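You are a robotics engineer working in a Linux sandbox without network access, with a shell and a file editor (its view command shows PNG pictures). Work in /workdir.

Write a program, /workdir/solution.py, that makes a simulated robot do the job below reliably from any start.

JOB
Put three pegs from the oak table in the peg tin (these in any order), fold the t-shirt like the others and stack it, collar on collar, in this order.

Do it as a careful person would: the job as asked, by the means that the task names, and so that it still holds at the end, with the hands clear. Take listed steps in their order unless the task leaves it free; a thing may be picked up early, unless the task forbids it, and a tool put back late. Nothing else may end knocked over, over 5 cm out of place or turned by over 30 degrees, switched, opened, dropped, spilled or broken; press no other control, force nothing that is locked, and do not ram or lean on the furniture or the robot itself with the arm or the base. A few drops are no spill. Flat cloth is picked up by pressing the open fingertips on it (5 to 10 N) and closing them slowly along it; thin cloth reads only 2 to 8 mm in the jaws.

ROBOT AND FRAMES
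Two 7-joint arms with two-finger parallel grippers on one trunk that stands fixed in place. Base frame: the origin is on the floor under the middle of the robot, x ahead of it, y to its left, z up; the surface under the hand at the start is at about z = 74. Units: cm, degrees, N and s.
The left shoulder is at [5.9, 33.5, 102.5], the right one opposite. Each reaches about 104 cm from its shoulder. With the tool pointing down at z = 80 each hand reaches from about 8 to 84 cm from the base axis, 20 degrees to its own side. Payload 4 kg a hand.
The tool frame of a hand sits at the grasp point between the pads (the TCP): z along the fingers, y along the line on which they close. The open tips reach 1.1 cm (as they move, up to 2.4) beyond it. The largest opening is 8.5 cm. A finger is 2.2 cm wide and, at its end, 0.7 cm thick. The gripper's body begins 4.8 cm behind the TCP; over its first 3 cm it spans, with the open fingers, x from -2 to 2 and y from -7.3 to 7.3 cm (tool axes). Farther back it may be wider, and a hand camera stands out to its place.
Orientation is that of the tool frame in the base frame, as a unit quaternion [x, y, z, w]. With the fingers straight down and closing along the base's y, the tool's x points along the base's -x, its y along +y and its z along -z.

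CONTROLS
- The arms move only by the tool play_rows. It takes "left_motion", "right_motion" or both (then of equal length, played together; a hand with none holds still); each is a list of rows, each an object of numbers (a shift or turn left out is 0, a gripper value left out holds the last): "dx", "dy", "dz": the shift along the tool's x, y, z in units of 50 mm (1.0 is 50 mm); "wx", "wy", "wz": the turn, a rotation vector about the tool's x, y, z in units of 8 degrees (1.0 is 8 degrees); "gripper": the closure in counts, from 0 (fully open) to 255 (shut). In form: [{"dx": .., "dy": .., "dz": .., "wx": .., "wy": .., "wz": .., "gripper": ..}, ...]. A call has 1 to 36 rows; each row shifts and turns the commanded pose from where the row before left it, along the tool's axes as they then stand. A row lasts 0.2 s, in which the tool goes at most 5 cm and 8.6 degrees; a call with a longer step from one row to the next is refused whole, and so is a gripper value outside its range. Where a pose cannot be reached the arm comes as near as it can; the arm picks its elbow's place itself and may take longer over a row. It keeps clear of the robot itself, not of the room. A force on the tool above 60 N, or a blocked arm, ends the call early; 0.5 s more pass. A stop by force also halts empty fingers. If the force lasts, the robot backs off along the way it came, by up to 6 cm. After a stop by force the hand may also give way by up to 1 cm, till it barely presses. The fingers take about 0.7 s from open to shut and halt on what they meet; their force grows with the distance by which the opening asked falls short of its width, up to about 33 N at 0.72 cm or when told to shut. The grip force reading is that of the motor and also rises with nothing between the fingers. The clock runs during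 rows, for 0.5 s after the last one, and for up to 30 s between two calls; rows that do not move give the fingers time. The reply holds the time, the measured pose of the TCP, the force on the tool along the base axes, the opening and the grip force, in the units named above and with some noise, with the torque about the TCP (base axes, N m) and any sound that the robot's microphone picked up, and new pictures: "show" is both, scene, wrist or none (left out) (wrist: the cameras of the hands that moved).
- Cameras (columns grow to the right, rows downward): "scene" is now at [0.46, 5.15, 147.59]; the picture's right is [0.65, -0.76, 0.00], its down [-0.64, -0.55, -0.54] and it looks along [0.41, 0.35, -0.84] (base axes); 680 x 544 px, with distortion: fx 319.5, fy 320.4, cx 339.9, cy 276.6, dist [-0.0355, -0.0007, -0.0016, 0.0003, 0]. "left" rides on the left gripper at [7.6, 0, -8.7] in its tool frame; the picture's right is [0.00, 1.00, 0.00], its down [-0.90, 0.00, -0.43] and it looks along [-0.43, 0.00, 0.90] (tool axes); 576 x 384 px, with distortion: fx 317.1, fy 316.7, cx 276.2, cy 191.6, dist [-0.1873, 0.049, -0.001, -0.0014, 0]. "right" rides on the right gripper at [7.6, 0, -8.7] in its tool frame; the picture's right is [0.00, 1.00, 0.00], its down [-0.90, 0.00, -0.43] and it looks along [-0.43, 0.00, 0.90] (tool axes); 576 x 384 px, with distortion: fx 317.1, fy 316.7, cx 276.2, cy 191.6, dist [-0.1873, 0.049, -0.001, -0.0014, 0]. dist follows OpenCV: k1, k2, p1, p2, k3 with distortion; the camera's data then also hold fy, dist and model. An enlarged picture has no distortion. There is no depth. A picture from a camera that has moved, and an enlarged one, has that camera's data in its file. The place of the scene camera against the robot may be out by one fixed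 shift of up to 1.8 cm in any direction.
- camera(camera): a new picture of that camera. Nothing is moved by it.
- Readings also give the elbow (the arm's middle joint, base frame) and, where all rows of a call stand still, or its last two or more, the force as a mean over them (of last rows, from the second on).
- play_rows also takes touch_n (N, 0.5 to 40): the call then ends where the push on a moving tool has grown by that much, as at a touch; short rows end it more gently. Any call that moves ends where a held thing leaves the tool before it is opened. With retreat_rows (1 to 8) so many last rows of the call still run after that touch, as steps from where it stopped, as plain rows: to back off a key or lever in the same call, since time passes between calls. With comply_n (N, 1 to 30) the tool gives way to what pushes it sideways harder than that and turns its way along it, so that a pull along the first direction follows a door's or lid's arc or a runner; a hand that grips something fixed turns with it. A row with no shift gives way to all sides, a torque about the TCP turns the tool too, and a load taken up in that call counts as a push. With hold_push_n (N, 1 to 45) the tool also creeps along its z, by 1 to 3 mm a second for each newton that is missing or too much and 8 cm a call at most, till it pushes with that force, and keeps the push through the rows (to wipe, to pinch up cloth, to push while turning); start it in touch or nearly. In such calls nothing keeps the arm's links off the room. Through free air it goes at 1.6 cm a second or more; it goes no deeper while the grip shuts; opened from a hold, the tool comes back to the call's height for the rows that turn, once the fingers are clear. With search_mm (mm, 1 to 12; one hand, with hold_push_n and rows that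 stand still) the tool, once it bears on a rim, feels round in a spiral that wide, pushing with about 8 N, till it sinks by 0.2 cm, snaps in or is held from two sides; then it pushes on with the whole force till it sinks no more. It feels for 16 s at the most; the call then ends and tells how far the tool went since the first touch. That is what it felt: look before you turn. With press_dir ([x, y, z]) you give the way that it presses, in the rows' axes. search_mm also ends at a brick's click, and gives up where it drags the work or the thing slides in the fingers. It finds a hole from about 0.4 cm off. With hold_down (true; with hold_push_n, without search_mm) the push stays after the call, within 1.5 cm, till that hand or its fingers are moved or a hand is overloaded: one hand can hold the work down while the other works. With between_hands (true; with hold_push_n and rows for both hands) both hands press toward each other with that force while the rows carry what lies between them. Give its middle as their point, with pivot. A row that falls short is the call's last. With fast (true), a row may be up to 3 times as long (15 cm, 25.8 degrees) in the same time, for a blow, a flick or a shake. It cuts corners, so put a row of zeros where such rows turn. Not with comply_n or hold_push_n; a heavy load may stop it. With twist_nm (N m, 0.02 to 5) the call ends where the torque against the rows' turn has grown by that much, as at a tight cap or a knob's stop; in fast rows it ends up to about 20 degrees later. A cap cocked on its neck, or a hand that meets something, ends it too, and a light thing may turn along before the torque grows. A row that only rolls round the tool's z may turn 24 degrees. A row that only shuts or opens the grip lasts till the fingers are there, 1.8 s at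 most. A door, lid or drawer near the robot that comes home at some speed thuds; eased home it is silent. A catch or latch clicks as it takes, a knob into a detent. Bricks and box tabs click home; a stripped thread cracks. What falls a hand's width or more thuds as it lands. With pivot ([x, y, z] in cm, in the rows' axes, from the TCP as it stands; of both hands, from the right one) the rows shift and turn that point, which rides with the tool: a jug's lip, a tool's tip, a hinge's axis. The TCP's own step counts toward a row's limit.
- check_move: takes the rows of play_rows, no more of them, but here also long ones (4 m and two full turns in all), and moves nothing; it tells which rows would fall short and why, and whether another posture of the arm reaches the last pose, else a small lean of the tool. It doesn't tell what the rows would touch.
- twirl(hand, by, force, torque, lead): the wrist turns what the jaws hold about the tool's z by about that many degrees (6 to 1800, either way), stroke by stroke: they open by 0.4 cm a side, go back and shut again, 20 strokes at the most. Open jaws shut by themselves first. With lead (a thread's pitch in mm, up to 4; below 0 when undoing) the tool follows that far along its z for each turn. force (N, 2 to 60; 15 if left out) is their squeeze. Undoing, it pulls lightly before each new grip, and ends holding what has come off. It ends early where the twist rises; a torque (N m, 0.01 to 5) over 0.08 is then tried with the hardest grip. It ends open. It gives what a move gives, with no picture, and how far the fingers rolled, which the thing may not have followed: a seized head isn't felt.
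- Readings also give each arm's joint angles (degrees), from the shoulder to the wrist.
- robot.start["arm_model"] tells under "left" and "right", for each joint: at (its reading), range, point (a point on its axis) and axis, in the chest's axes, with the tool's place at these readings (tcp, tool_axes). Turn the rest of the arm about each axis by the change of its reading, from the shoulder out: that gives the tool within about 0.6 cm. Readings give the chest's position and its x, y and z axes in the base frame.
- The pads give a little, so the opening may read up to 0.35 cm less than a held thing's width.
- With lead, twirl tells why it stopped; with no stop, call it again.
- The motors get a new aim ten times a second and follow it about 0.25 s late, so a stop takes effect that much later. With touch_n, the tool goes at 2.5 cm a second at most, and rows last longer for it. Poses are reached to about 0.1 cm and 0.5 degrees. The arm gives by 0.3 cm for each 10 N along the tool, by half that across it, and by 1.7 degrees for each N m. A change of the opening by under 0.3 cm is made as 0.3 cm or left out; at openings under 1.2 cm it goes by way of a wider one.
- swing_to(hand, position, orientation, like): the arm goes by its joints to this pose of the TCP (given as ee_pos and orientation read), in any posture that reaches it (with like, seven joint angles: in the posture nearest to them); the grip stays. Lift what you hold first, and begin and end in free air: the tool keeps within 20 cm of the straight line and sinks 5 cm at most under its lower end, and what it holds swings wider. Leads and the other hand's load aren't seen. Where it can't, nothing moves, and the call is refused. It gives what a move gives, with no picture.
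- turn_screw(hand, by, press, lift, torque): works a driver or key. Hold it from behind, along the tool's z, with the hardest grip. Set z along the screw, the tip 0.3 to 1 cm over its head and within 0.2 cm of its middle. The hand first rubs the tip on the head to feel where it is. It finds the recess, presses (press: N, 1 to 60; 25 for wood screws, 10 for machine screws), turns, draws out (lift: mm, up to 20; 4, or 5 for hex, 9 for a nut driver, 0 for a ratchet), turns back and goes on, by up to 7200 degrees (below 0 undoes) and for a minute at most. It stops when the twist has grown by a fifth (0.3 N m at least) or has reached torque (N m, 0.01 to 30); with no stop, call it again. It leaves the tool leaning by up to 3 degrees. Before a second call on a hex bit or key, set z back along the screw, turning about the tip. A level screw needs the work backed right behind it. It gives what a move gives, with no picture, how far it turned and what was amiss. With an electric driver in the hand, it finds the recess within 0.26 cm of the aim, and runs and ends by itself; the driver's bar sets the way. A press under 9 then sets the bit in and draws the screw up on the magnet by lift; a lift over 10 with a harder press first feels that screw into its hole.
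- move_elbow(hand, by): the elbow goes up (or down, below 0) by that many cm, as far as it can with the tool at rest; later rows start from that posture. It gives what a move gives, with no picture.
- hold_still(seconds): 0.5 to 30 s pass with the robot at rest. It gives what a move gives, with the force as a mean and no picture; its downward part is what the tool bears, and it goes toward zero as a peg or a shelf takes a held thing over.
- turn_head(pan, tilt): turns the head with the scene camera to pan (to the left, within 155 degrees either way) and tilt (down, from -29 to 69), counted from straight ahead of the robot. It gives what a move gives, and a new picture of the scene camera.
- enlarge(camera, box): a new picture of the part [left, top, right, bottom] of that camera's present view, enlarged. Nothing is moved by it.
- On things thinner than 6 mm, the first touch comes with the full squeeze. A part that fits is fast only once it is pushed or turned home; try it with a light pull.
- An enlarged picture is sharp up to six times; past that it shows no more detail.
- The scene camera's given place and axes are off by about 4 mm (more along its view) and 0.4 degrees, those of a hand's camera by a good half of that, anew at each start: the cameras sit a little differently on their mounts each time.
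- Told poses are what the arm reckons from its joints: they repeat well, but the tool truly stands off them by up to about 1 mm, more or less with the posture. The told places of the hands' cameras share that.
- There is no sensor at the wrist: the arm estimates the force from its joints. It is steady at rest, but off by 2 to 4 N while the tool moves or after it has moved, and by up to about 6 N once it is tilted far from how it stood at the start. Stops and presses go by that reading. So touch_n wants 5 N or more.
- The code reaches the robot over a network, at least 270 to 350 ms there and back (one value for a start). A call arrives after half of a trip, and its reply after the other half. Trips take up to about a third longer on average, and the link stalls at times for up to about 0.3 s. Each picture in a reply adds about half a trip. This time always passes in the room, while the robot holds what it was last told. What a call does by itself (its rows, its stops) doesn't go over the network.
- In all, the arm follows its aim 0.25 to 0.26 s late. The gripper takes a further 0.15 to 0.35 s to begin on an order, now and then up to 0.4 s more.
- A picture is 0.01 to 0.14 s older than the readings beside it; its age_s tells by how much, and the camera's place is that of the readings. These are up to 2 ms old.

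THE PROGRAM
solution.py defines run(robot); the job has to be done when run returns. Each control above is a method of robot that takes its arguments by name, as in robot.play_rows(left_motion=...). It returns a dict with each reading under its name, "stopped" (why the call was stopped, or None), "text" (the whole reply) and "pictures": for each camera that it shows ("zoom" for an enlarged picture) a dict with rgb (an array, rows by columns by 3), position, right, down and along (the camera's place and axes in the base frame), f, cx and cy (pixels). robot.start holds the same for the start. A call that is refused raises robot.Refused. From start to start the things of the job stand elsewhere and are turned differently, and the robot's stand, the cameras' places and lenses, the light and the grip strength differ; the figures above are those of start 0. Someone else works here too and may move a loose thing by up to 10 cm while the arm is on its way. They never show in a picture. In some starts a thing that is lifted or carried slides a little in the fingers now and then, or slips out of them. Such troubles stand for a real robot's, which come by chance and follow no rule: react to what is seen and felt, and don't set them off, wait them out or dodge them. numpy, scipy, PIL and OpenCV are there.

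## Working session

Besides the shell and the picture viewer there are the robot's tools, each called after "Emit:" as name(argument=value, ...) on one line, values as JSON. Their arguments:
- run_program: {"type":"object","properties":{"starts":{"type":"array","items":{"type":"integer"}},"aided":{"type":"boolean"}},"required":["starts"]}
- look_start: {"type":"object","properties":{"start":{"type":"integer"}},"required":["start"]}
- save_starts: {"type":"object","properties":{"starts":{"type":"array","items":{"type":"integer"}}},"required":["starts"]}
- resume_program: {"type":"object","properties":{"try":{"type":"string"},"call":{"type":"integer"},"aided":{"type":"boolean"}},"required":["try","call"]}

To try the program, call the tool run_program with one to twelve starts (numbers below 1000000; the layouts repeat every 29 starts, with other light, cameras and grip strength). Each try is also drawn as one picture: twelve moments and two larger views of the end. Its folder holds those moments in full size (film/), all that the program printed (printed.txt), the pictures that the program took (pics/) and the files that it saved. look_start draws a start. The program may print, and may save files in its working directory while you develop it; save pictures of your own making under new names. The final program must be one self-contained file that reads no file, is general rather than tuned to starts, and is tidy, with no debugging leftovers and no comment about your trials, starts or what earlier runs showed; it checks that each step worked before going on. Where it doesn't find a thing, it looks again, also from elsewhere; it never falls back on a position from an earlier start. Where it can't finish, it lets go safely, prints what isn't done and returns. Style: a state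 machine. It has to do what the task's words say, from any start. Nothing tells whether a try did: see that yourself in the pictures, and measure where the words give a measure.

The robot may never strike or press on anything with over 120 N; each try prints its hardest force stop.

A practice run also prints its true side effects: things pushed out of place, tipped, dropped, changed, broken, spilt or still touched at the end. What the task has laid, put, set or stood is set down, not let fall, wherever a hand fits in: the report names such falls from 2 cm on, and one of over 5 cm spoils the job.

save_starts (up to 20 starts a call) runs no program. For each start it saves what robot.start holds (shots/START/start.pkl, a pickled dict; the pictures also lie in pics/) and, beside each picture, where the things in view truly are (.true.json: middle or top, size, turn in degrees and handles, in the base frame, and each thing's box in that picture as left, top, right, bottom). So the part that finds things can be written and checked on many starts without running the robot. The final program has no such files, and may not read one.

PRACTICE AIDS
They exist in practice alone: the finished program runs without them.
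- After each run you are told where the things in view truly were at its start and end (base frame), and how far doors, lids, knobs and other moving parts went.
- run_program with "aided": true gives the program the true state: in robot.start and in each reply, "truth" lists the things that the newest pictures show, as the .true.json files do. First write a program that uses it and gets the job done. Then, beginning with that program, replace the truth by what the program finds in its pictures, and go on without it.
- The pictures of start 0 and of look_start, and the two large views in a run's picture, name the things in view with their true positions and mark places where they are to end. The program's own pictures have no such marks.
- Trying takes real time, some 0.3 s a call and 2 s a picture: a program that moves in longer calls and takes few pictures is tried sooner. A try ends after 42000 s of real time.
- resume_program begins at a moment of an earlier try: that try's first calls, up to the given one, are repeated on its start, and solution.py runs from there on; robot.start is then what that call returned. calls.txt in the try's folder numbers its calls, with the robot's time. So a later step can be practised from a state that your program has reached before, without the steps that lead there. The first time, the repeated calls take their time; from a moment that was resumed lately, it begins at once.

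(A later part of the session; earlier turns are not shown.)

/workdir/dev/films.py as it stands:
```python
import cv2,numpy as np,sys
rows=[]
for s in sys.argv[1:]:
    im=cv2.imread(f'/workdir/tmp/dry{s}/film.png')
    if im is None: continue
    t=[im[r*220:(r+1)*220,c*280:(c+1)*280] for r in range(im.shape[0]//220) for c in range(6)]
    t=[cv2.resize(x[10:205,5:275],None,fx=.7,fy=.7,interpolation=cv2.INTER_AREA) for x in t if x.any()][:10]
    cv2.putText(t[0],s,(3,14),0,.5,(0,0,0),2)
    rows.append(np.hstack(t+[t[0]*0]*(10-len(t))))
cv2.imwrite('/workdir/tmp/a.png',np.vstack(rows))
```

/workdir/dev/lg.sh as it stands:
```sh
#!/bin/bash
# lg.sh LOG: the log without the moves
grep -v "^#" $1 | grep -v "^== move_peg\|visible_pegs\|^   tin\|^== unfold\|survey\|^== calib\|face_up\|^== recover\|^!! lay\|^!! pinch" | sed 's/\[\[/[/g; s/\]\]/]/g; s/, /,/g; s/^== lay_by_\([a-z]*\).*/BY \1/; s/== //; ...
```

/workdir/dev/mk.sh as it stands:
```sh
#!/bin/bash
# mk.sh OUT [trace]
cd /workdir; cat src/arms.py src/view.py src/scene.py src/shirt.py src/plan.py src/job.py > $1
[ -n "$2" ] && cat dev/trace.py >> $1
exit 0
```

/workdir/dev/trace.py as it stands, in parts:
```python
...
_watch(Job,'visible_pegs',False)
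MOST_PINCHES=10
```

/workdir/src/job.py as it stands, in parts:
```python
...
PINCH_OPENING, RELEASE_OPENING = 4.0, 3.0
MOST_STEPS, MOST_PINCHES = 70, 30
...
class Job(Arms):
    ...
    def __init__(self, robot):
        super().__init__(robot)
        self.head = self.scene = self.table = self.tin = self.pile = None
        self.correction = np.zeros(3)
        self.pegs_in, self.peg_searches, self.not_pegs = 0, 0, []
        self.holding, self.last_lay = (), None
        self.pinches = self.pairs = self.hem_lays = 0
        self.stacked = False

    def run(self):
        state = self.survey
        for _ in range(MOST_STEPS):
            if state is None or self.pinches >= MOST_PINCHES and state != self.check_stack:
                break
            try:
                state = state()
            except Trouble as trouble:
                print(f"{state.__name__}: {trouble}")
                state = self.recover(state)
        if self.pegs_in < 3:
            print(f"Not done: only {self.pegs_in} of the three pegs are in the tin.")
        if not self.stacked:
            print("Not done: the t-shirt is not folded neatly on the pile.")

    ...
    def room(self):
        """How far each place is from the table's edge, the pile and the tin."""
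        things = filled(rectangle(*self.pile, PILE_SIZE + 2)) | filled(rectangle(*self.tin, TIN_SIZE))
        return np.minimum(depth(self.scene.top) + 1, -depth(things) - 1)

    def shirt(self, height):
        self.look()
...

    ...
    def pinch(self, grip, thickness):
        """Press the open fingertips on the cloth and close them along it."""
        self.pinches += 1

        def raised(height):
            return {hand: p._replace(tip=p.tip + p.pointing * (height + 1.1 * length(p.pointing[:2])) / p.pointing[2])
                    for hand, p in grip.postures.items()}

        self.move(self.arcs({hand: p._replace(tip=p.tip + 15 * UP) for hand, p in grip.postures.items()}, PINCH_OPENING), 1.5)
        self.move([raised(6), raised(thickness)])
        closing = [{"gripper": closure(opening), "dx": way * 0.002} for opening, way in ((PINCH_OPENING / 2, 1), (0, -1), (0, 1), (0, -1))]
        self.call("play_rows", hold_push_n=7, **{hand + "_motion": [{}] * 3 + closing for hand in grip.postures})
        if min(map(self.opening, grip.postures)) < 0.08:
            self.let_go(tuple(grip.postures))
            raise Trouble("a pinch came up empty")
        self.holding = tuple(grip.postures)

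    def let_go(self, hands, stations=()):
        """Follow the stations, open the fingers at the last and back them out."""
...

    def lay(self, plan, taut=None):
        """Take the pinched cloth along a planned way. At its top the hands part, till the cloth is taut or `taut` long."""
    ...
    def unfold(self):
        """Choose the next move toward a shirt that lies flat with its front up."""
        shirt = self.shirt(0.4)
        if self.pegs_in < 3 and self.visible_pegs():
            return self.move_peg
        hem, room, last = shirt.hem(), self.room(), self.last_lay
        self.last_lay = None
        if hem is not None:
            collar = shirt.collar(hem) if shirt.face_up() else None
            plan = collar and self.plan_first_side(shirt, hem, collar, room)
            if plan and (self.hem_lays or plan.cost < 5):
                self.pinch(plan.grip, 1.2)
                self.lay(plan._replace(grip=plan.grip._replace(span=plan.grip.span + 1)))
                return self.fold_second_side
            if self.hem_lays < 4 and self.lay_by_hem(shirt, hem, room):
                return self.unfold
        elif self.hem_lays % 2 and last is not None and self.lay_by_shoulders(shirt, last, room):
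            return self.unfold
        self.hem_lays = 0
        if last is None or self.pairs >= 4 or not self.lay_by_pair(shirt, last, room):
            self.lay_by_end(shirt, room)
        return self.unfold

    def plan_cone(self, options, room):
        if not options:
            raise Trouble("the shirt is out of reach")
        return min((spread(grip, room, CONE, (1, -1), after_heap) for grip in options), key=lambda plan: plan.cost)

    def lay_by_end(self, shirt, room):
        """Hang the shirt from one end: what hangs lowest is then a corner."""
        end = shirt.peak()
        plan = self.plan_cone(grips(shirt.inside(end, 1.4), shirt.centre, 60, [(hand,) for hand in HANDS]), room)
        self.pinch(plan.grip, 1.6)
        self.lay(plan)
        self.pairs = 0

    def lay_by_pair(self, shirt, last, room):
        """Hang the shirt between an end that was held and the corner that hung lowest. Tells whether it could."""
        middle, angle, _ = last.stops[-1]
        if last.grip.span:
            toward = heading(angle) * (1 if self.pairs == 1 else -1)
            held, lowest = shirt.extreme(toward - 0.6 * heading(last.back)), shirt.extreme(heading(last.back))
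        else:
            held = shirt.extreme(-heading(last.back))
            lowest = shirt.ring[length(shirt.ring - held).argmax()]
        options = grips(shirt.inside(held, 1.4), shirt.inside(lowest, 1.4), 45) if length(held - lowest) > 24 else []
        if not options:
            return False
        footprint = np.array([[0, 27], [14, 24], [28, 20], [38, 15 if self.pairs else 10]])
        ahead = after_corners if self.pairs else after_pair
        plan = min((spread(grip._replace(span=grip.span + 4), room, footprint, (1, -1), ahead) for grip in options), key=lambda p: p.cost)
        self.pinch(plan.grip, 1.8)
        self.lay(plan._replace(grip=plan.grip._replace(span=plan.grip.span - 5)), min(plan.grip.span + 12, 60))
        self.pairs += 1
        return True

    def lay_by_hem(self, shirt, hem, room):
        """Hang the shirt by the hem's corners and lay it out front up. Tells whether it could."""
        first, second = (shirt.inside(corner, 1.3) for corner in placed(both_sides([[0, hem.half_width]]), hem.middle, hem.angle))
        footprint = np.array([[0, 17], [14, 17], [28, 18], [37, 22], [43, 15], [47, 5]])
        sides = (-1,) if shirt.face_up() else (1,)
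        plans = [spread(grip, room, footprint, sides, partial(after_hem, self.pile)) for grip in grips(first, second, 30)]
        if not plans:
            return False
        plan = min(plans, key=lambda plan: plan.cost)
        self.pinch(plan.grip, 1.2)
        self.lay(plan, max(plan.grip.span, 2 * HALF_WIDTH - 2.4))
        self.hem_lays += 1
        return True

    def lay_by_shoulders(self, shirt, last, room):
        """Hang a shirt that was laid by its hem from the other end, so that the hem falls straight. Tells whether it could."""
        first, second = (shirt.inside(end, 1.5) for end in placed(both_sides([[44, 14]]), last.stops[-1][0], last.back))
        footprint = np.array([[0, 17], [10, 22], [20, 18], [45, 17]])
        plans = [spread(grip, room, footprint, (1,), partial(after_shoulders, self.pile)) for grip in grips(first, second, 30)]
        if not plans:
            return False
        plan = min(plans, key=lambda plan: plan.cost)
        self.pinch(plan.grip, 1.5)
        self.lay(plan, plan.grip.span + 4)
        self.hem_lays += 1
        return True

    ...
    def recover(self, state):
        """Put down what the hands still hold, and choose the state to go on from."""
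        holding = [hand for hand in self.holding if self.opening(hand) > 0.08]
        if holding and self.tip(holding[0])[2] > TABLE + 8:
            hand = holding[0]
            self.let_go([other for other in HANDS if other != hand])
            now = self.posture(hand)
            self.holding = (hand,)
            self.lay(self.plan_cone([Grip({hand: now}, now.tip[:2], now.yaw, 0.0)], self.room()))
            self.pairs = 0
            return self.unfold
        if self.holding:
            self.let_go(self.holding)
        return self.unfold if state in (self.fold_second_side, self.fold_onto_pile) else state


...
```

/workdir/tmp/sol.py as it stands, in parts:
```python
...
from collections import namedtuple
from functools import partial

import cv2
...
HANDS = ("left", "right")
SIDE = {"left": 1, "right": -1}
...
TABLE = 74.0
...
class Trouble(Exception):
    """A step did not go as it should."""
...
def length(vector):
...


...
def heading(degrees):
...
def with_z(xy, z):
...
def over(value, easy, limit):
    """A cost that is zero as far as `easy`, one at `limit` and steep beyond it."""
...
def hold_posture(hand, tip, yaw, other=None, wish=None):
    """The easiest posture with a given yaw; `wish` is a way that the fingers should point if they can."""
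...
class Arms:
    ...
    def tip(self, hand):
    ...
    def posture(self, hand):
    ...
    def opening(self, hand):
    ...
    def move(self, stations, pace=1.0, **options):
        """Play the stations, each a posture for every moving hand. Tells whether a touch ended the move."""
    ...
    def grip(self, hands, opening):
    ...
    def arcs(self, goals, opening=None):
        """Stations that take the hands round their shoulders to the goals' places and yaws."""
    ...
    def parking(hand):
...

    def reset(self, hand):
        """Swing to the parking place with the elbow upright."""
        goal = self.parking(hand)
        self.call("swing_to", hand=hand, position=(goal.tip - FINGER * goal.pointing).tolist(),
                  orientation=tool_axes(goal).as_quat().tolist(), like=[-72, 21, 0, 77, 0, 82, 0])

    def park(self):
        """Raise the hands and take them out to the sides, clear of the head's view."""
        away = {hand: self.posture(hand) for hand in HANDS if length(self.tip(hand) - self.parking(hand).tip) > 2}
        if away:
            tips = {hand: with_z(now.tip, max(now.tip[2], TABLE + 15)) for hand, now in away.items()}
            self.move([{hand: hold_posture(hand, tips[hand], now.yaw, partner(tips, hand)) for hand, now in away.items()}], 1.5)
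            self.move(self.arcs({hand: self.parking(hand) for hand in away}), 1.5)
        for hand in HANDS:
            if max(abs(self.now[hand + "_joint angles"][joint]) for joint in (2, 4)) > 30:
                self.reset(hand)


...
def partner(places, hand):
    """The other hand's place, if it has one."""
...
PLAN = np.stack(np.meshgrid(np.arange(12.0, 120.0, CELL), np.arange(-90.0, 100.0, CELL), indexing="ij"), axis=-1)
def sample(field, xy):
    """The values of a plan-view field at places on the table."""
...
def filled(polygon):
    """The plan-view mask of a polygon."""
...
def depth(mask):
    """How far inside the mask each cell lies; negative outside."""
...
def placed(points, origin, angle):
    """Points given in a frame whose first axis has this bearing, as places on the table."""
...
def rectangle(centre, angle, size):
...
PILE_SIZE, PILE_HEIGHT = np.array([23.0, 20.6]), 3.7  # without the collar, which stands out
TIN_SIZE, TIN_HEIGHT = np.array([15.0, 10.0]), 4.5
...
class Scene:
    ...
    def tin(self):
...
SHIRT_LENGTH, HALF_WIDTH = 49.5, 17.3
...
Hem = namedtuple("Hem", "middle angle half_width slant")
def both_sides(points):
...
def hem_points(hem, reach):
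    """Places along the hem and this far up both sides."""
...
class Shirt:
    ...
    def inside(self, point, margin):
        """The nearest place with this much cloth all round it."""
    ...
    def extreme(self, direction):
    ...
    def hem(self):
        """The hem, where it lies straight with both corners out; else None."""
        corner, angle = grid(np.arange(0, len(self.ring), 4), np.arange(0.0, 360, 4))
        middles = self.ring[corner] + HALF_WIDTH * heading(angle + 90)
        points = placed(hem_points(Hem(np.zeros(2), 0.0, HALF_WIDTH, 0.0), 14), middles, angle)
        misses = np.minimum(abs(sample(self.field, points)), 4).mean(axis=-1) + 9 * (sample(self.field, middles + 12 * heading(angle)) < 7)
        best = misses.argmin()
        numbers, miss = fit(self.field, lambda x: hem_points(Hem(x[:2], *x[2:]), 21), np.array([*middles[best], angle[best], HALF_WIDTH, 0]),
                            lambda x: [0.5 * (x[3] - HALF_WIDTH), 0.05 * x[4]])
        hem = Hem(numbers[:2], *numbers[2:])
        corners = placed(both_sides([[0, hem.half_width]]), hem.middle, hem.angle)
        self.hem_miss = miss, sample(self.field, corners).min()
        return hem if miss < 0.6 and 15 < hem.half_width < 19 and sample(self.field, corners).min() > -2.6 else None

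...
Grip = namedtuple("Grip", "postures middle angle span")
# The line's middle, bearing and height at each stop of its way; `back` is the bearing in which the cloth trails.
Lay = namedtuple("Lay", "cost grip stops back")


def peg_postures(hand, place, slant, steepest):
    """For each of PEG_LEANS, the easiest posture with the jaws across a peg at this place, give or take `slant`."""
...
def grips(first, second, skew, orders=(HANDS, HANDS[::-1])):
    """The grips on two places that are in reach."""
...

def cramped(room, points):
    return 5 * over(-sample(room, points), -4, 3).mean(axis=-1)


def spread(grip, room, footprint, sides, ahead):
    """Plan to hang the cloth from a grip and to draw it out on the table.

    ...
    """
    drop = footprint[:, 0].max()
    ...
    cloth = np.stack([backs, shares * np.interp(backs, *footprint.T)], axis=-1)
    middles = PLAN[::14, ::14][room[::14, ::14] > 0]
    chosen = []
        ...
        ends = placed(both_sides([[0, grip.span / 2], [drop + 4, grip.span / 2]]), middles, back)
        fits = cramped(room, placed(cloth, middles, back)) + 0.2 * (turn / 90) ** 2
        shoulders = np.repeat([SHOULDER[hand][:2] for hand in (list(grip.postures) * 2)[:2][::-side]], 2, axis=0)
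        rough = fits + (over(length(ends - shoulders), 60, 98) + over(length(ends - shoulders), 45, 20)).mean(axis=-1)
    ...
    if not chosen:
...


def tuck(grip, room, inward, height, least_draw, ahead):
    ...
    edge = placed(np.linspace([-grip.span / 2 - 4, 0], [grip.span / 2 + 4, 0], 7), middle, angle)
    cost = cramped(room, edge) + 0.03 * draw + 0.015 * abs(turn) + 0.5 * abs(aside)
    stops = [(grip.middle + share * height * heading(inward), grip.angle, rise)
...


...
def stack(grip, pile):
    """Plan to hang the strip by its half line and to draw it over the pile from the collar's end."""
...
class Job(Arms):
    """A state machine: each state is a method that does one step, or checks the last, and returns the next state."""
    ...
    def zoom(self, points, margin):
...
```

View /workdir/tmp/a.png

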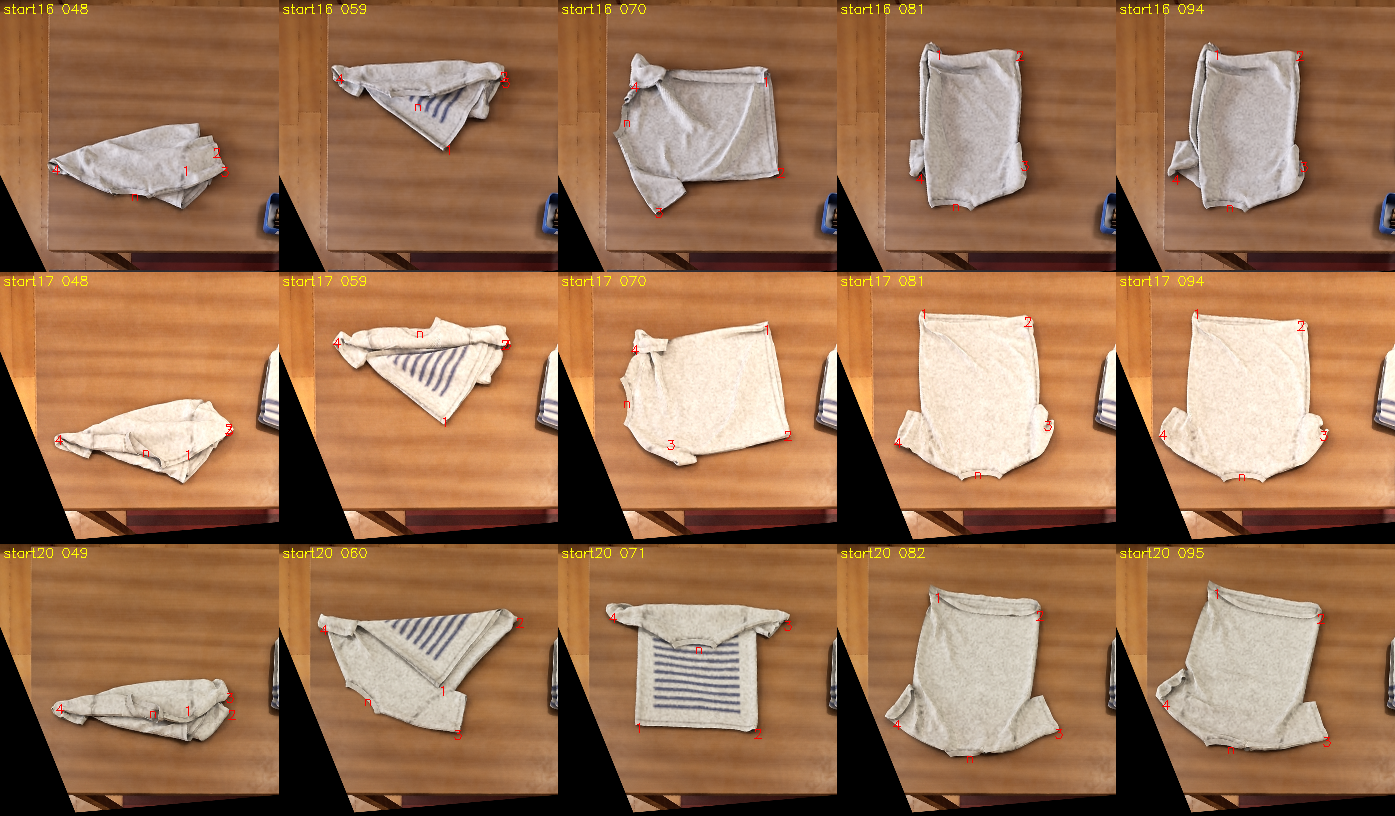

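```bash
cd /workdir && export OMP_NUM_THREADS=1 OPENBLAS_NUM_THREADS=1; python3 - <<'E'
def sub(fn,*pairs):
    s=open(fn).read()
    for a,b in pairs:
        assert s.count(a)==1,(fn,a,s.count(a)); s=s.replace(a,b)
    open(fn,'w').write(s)
sub('src/plan.py',
('''def cramped(room, points):
    return 5 * over(-sample(room, points), -4, 3).mean(axis=-1)
''','''def cramped(room, cloth, hands):
    """The cost of cloth and of low hands at these places."""
    return 5 * over(-sample(room, cloth), -4, 3).mean(axis=-1) + over(-sample(room, hands), -6, -2.5).max(axis=-1)
'''),
('''        fits = cramped(room, placed(cloth, middles, back)) + 0.2 * (turn / 90) ** 2
''','''        fits = cramped(room, placed(cloth, middles, back), placed(low_hands, middles, back)) + 0.2 * (turn / 90) ** 2
'''),
('''    middles = PLAN[::14''','''    low_hands = both_sides([[0, grip.span / 2 + 2], [5, grip.span / 2 + 2]])
    middles = PLAN[::14'''),
("cost = cramped(room, edge) + 0.03","cost = cramped(room, edge, np.stack([middle + half, middle - half], axis=-2)) + 0.03"),
)
sub('src/arms.py',
('''        away = {hand: self.posture(hand) for hand in HANDS if length(self.tip(hand) - self.parking(hand).tip) > 2}
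        if away:
            tips = {hand: with_z(now.tip, max(now.tip[2], TABLE + 15)) for hand, now in away.items()}
            self.move([{hand: hold_posture(hand, tips[hand], now.yaw, partner(tips, hand)) for hand, now in away.items()}], 1.5)
            self.move(self.arcs({hand: self.parking(hand) for hand in away}), 1.5)
        for hand in HANDS:
            if max(abs(self.now[hand + "_joint angles"][joint]) for joint in (2, 4)) > 30:
                self.reset(hand)
''','''        away = {hand: self.posture(hand) for hand in HANDS if not self.parked(hand)}
        if away:
            tips = {hand: with_z(now.tip, max(now.tip[2], TABLE + 15)) for hand, now in away.items()}
            with suppress(Trouble):
                self.move([{hand: hold_posture(hand, tips[hand], now.yaw, partner(tips, hand)) for hand, now in away.items()}], 1.5)
                self.move(self.arcs({hand: self.parking(hand) for hand in away}), 1.5)
        for hand in sorted(HANDS, key=lambda name: -SIDE[name] * self.tip(name)[1]):
            if not self.parked(hand) or max(abs(self.now[hand + "_joint angles"][joint]) for joint in (2, 4)) > 30:
                self.reset(hand)
'''),
('''    def reset(self, hand):''','''    def parked(self, hand):
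        return length(self.tip(hand) - self.parking(hand).tip) < 2

    def reset(self, hand):'''),
("from functools import partial\n","from contextlib import suppress\nfrom functools import partial\n"))
sub('src/job.py',
('''        if last.grip.span:
            toward = heading(angle) * (1 if self.pairs == 1 else -1)
            held, lowest = shirt.extreme(toward - 0.6 * heading(last.back)), shirt.extreme(heading(last.back))
        else:
            held = shirt.extreme(-heading(last.back))
            lowest = shirt.ring[length(shirt.ring - held).argmax()]
        options = grips(shirt.inside(held, 1.4), shirt.inside(lowest, 1.4), 45) if length(held - lowest) > 24 else []
''','''        back, aside = heading(last.back), heading(last.stops[-1][1])
        if self.pairs == 0:
            first = shirt.extreme(-back)
            second = shirt.ring[length(shirt.ring - first).argmax()]
        elif self.pairs == 1:
            first, second = shirt.extreme(aside - 0.6 * back), shirt.extreme(back)
        else:
            first, second = shirt.extreme(back + 0.6 * aside), shirt.extreme(back - 0.6 * aside)
        options = grips(self.hold_at(shirt, first), self.hold_at(shirt, second), 45) if length(first - second) > 24 else []
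'''),
('''        middle, angle, _ = last.stops[-1]
        back, aside''','''        back, aside'''),
('"""Hang the shirt between an end that was held and the corner that hung lowest. Tells whether it could."""','"""Hang the shirt between two ends, of which one at least hung lowest before. Tells whether it could."""'),
("min(plan.grip.span + 12, 60))","plan.grip.span + 6)"),
("grips(shirt.inside(end, 1.4), shirt.centre","grips(self.hold_at(shirt, end), shirt.centre"),
("(shirt.inside(corner, 1.3) for","(self.hold_at(shirt, corner) for"),
("(shirt.inside(end, 1.5) for","(self.hold_at(shirt, end) for"),
('''    def plan_cone(''','''    def hold_at(self, shirt, end):
        """Where to pinch the cloth by a place on its edge: farther in after each miss."""
        return shirt.inside(end, 1.3 + 0.8 * self.misses)

    def plan_cone('''),
('''            self.let_go(tuple(grip.postures))
            raise Trouble("a pinch came up empty")
        self.holding = tuple(grip.postures)
''','''            self.let_go(tuple(grip.postures))
            self.misses += 1
            raise Trouble("a pinch came up empty")
        self.holding, self.misses, self.last_lay = tuple(grip.postures), 0, None
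'''),
("self.pinches = self.pairs = self.hem_lays = 0","self.pinches = self.misses = self.pairs = self.hem_lays = 0"),
("        self.last_lay = None\n        if hem is not None:","        if hem is not None:"),
("self.pairs >= 4 or","self.pairs >= 4 or self.misses > 2 or"),
('''        state = self.survey
        for _ in range(MOST_STEPS):
            if state is None or self.pinches >= MOST_PINCHES and state != self.check_stack:
                break
            try:
                state = state()
            except Trouble as trouble:
                print(f"{state.__name__}: {trouble}")
                state = self.recover(state)
''','''        state, troubles = self.survey, 0
        for _ in range(MOST_STEPS):
            if state is None or troubles > 6 or self.pinches >= MOST_PINCHES and state != self.check_stack:
                break
            try:
                state, troubles = state(), 0
            except Trouble as trouble:
                print(f"{state.__name__}: {trouble}")
                state, troubles = self.recover(state), troubles + 1
        with suppress(Trouble):
            self.park()
'''),
('''        holding = [hand for hand in self.holding if self.opening(hand) > 0.08]
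        if holding and self.tip(holding[0])[2] > TABLE + 8:
            hand = holding[0]
            self.let_go([other for other in HANDS if other != hand])
            now = self.posture(hand)
            self.holding = (hand,)
            self.lay(self.plan_cone([Grip({hand: now}, now.tip[:2], now.yaw, 0.0)], self.room()))
            self.pairs = 0
            return self.unfold
        if self.holding:
            self.let_go(self.holding)
        return self.unfold if state in (self.fold_second_side, self.fold_onto_pile) else state
''','''        if not self.holding:
            return state if self.misses or state not in (self.fold_second_side, self.fold_onto_pile) else self.unfold
        self.pairs = self.hem_lays = 0
        with suppress(Trouble):
            self.lay_by_one_hand()
        if self.holding:
            self.grip(self.holding, RELEASE_OPENING)
            self.holding = ()
        return self.unfold

    def lay_by_one_hand(self):
        """Lay the hanging shirt out with the hand that holds it best, once the other one is out of the way."""
        hand = max(self.holding, key=lambda name: (self.opening(name) > 0.08, name == "left"))
        if self.opening(hand) < 0.08 or self.tip(hand)[2] < TABLE + 8:
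            return
        for other in set(self.holding) - {hand}:
            self.grip([other], RELEASE_OPENING)
            self.move(self.arcs({other: self.parking(other)}), 1.5)
        now, self.holding = self.posture(hand), (hand,)
        plan = self.plan_cone([Grip({hand: now}, now.tip[:2], now.yaw, 0.0)], self.room())
        self.lay(plan._replace(stops=plan.stops[1:]))
'''))
E
dev/mk.sh tmp/sol.py 1 && timeout 570 python3 dev/dry.py 7 17 13 14 16 3 2>&1 | tail -20 | cut -c1-250; python3 dev/films.py 7 17 13 14 16 3
```

```text
survey: the tin or the pile is not in sight
unfold: a pinch came up empty
17 t 360 active 79 real 114 shift [-1.3  0.5 -0.3] pegs 3 x -17.3..12.2 y -10.2..16.5 z -4.0..3.9 neck [-4.3 14.6 -1.2] [(286.0, 'body hits box2')]
Not done: the t-shirt is not folded neatly on the pile.
7 t 404 active 106 real 144 shift [-1.3 -0.5  0.2] pegs 3 x -65.4..-19.8 y -25.3..22.5 z -4.0..-0.6 neck [-44.  -10.   -3.3] []
Not done: the t-shirt is not folded neatly on the pile.
13 t 391 active 106 real 150 shift [-0.6  0.4  0.3] pegs 3 x -67.8..-22.6 y -32.7..20.0 z -4.0..-0.1 neck [-48.2 -14.1  -2.7] [(130.3, 'cloth on tin'), (219.7, 'left hand out of reach row 9 q=[-173.  -44.  -92.   91.  -56.   75.   27.] p=[ 47.  65. 1
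unfold: a pinch came up empty
unfold: a pinch came up empty
Not done: the t-shirt is not folded neatly on the pile.
14 t 425 active 91 real 137 shift [ 0.6 -1.2 -1.1] pegs 3 x -59.2..-28.8 y -30.1..15.3 z -4.0..1.5 neck [-35.3 -28.1  -2.6] [(261.6, 'left hand out of reach row 9 q=[-173.  -42.  -93.   92.  -55.   72.   87.] p=[ 46.  66. 102.]'), (327.5, 'right hand
3 t 316 active 64 real 100 shift [-0.1  0.1  1.3] pegs 3 x -18.0..16.3 y -9.7..15.1 z -4.0..2.9 neck [-1.1 13.6 -1.2] [(195.6, 'cloth on tin'), (217.0, 'body hits box2'), (221.1, 'cloth on tin')]
16 t 356 active 85 real 123 shift [ 1.   1.4 -0.4] pegs 3 x -12.0..14.2 y -9.8..16.2 z -4.0..4.4 neck [-0.2 13.5 -0.4] [(216.8, 'body hits box2')]
```

View /workdir/tmp/a.png

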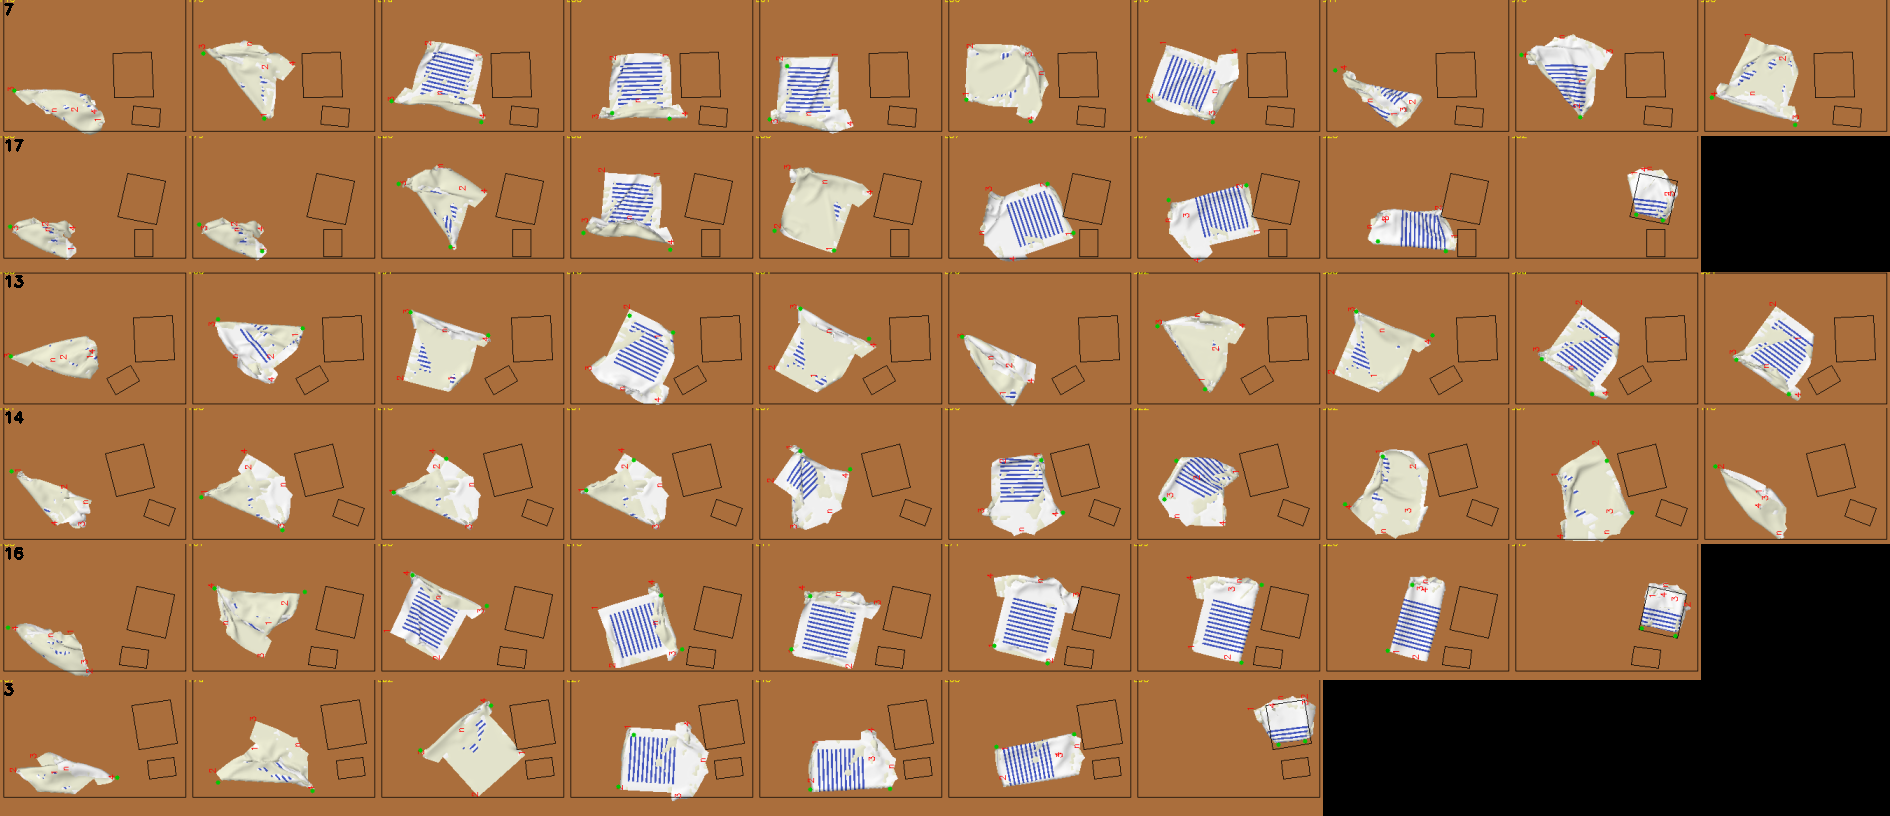

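```bash
cd /workdir && dev/lg.sh tmp/dry7/log.txt 13 | sed 's/TRUE.* 0 [78][0-9.]* //'; grep -B3 -A3 "t=21[5-8]" tmp/dry16/log.txt | cut -c1-170 | head -12; grep -B3 -A1 "t=28[5-7]" tmp/dry17/log.txt | cut -c1-170 | head
```

```text
 correction [-0.7,-1.1,0.5] table [57.2,0.2] 

 hem -> None [0.8,-1.6],None] BY end pinch (l,[46.5,26.2],209.4,0.0,0.0) lay (cost,0.2,end,[43.5,43.0],164.4,1.0],back,254.4) 
 hem -> None [1.4,-1.7],None] BY pair pinch (l/r,[34.5,19.0],71.6,53.0,0.1) lay (cost,0.9,end,[47.0,25.5],41.6,1.0],back,-48.4) 
 hem -> None [1.4,-0.1],None] BY pair pinch (l/r,[61.6,19.1],77.5,51.4,0.1) lay (cost,0.7,end,[33.0,18.5],77.5,1.0],back,-12.5) 
 hem -> [33.7,18.0],343.4,17.3,3.4] [0.5,-0.1],None]  collar -> None [0.5,-0.1],[0.8,36.9] BY hem pinch (l/r,[34.5,17.9],75.7,34.3,0.2) lay (cost,2.4,end,[29.5,11.5],90.7,1.0],back,0.7) 
 hem -> [45.0,28.8],267.1,17.6,7.3] [0.3,-0.6],None]  collar -> None [0.3,-0.6],[0.9,36.1] BY hem pinch (r/l,[45.0,27.9],-4.9,32.1,2.4) lay (cost,13.1,end,[43.5,39.5],-4.9,1.0],back,-94.9) 
 hem -> [43.6,40.5],268.4,18.4,-0.4] [0.5,-1.3],None]  collar -> None [0.5,-1.3],[1.3,35.9] BY hem BY pair pinch (l/r,[42.8,4.4],12.9,40.9,0.1) lay (cost,0.7,end,[33.0,22.0],72.9,1.0],back,-17.1) 
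 hem -> None [0.9,-2.5],None] BY pair pinch (l/r,[66.5,21.8],85.5,35.6,0.2) lay (cost,0.9,end,[33.0,25.5],70.5,1.0],back,-19.5) 
 hem -> None [0.6,-2.4],None] BY end pinch (l,[62.2,-3.2],32.7,0.0,0.1) lay (cost,0.3,end,[54.0,43.0],-27.3,1.0],back,-117.3) 
 hem -> None [1.0,-1.8],None] BY pair pinch (l/r,[46.0,20.0],71.0,48.4,0.1) lay (cost,0.8,end,[47.0,29.0],41.0,1.0],back,-49.0) 
 hem -> None [1.0,-0.8],None] BY pair pinch (l/r,[63.9,21.2],86.5,49.1,0.1) lay (cost,0.8,end,[33.0,22.0],71.5,1.0],back,-18.5) 

== lay ('cost', 13.1, 'end', [[50.5, -6.0], -162.3, 1.0], 'back', -252.3)
#88 play_rows14 ['fast'] t=212.1 real=66 l:[50.9, 47.7, 123.0] ln24 j3=-18 F[0.4, 0.0, 0.6] o0.9 r:[19.1, 37.5, 123.0] ln59 j3=-60 F[0.9, -0.3, 1.0] o0.75 
#89 play_rows1 ['touch_n'] t=213.3 real=67 l:[51.4, 47.8, 123.0] ln24 j3=-18 F[-1.4, -1.8, -0.0] o0.9 r:[18.7, 37.4, 123.0] ln59 j3=-61 F[1.0, 1.0, -0.3] o0.75 
#90 play_rows22 [] t=218.7 real=72 l:[65.9, -1.4, 83.4] ln16 j3=-13 F[0.6, -0.3, 0.3] o3.0 r:[35.2, -12.5, 83.5] ln24 j3=-55 F[1.3, 0.2, -0.7] o3.0 
   tin [[31.2, -23.8], 82.0] pile [[56.2, -33.2], -12.1]
== unfold
#91 play_rows3 ['fast'] t=220.3 real=72 l:[65.9, -1.4, 89.0] ln24 j3=-20 F[0.2, 0.8, -0.8] o3.0 r:[35.2, -12.5, 89.0] ln8 j3=-45 F[-0.0, 0.6, 0.6] o3.0 
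```

```bash
cd /workdir && export OMP_NUM_THREADS=1 OPENBLAS_NUM_THREADS=1; cat > dev/sub.py <<'E'
def sub(fn,*pairs):
    fn='/workdir/'+fn;s=open(fn).read()
    for a,b in pairs:
        assert s.count(a)==1,(fn,a,s.count(a)); s=s.replace(a,b)
    open(fn,'w').write(s)
E
cd dev; python3 - <<'E'
from sub import sub
sub('src/plan.py',
('''    return 5 * over(-sample(room, cloth), -4, 3).mean(axis=-1) + over(-sample(room, hands), -6, -2.5).max(axis=-1)
''','''    return 5 * over(-sample(room.cloth, cloth), -4, 3).mean(axis=-1) + over(-sample(room.hands, hands), -6.5, -3.5).max(axis=-1)
'''),
('''    low_hands = both_sides([[0, grip.span / 2 + 2], [5, grip.span / 2 + 2]])
''','''    low_hands = both_sides([[back, grip.span / 2 + 1.5] for back in (-6, 0, 5)])
'''),
("[room[::14, ::14] > 0]","[room.cloth[::14, ::14] > 2]"),
("cramped(room, edge, np.stack([middle + half, middle - half], axis=-2))","cramped(room, edge, placed(both_sides([[0, grip.span / 2], [-6, grip.span / 2]]), middle, inward + turn))"),
('''Lay = namedtuple("Lay", "cost grip stops back")
''','''Lay = namedtuple("Lay", "cost grip stops back")
# How far each place is from what the cloth must keep off, and from what the hands must.
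Room = namedtuple("Room", "cloth hands")
'''))
sub('src/job.py',
('''        """How far each place is from the table's edge, the pile and the tin."""
        things = filled(rectangle(*self.pile, PILE_SIZE + 2)) | filled(rectangle(*self.tin, TIN_SIZE))
        return np.minimum(depth(self.scene.top) + 1, -depth(things) - 1)
''','''        clear = -depth(filled(rectangle(*self.pile, PILE_SIZE + 2)) | filled(rectangle(*self.tin, TIN_SIZE)))
        return Room(np.minimum(depth(self.scene.top) + 1, clear - 1), clear)
'''))
sub('src/shirt.py',
('''        points = placed(hem_points(Hem(np.zeros(2), 0.0, HALF_WIDTH, 0.0), 14), middles, angle)
        misses = np.minimum(abs(sample(self.field, points)), 4).mean(axis=-1) + 9 * (sample(self.field, middles + 12 * heading(angle)) < 7)
''','''        points = placed(hem_points(Hem(np.zeros(2), 0.0, HALF_WIDTH, 0.0), 18), middles, angle)
        beside = placed(both_sides([[up, HALF_WIDTH + 4] for up in range(-2, 19, 2)]), middles, angle)
        misses = (np.minimum(abs(sample(self.field, points)), 4).mean(axis=-1) + 0.3 * sample(self.mask, beside).sum(axis=-1)
                  + 9 * (sample(self.field, middles + 12 * heading(angle)) < 7))
'''),
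("return hem if miss < 0.6 and 15 <","return hem if miss < 0.6 and misses[best] < 1 and 15 <"),
("self.hem_miss = miss, sample","self.hem_miss = miss, misses[best], sample"))
E
cd ..; python3 dev/t_shirt.py 2>&1 | tail -35 | awk '$2>=2 && $2<=4' | cut -c1-110; dev/mk.sh tmp/sol.py 1 && timeout 570 python3 dev/dry.py 7 17 20 19 2>&1 | tail -20 | cut -c1-250; python3 dev/films.py 7 17 20 19
```

```text
19 2 835 stripes 63 hem [ 0.81  1.75 -0.12] None None
19 3 1554 stripes 0 hem [ 0.12  0.9  -0.92] [17.5 -1.5] [ 0.44 46.36]
19 4 1635 stripes 0 hem [ 0.3   0.83 -1.42] [16.9  0.4] [ 0.24 47.47]
20 2 1256 stripes 48 hem [ 1.21  1.32 -1.38] None None
20 3 1388 stripes 172 hem [ 0.14  0.52 -0.77] [17.8  2.5] [ 0.94 39.38]
20 4 1732 stripes 0 hem [ 0.32  0.64 -1.32] [17.2 -1.8] [ 0.44 49.16]
16 2 758 stripes 29 hem [ 1.25  2.27 -1.12] None None
16 3 1570 stripes 0 hem [ 0.13  1.62 -1.47] None None
16 4 1340 stripes 0 hem [ 0.28  1.82 -1.27] None None
17 2 870 stripes 31 hem [1.03 1.76 0.12] None None
17 3 1591 stripes 0 hem [ 0.19  0.63 -0.92] [17.6  0.3] [ 0.44 47.49]
17 4 1702 stripes 2 hem [ 0.23  0.35 -1.12] [17.4  4.5] [ 0.19 48.72]
7 2 1104 stripes 47 hem [ 1.1   1.52 -0.92] None None
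7 3 1358 stripes 161 hem [ 0.08  0.38 -0.57] [17.5  1.2] [ 0.97 39.02]
7 4 1620 stripes 0 hem [ 0.1   0.46 -0.77] [17.4 -3.4] [ 0.2  46.07]
survey: the tin or the pile is not in sight
unfold: a pinch came up empty
unfold: a pinch came up empty
unfold: a pinch came up empty
unfold: a pinch came up empty
unfold: a pinch came up empty
Not done: the t-shirt is not folded neatly on the pile.
17 t 351 active 67 real 125 shift [-1.3  0.5 -0.3] pegs 3 x -63.9..-17.3 y -36.7..1.6 z -4.0..-0.7 neck [-41.4 -23.8  -3.3] []
fold_onto_pile: the shirt does not lie where it was laid
Not done: the t-shirt is not folded neatly on the pile.
7 t 379 active 97 real 139 shift [-1.3 -0.5  0.2] pegs 3 x -64.9..-22.0 y -23.8..9.1 z -4.0..0.6 neck [-41.4   4.5  -3.8] []
19 t 329 active 62 real 102 shift [-1.4 -0.6  0.2] pegs 3 x -14.7..14.6 y -10.8..16.5 z -4.1..3.4 neck [-5.6 13.9  1.7] []
Not done: the t-shirt is not folded neatly on the pile.
20 t 372 active 98 real 146 shift [ 0.4 -0.7  0.4] pegs 3 x -46.8..-23.3 y -28.8..19.8 z -4.0..-0.7 neck [-32.9  17.9  -3.8] []
```

```bash
cd /workdir && sed -i 's/misses\[best\] < 1 and/misses[best] < 1.3 and/' src/shirt.py && sed -i 's/^MOST_PINCHES=10/MOST_PINCHES=9/' dev/trace.py && cat >> dev/trace.py <<'E'
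_let_go=Job.let_go
def _split(self,hands,stations=()):
    if len(stations)==8:
        self.move(stations[:4]);self.zoom(np.array([self.tip(h)+[0,0,z] for h in HANDS for z in(0,-28)]),70);stations=stations[4:]
    _let_go(self,hands,stations)
Job.let_go=_split
E
export OMP_NUM_THREADS=1 OPENBLAS_NUM_THREADS=1; dev/mk.sh tmp/sol.py 1 && timeout 570 python3 dev/dry.py 19 16 2>&1 | tail -5 | cut -c1-250; cp tmp/sol.py solution.py
```

```text
Not done: the t-shirt is not folded neatly on the pile.
19 t 367 active 97 real 136 shift [-1.4 -0.6  0.2] pegs 3 x -64.6..-22.5 y -34.5..14.5 z -4.0..-1.2 neck [-43.5  11.9  -3.6] [(294.4, 'cloth on tin')]
Not done: the t-shirt is not folded neatly on the pile.
16 t 342 active 93 real 139 shift [ 1.   1.4 -0.4] pegs 3 x -69.9..-23.2 y -39.0..9.7 z -4.0..-0.6 neck [-55.9   5.6  -4. ] []
```

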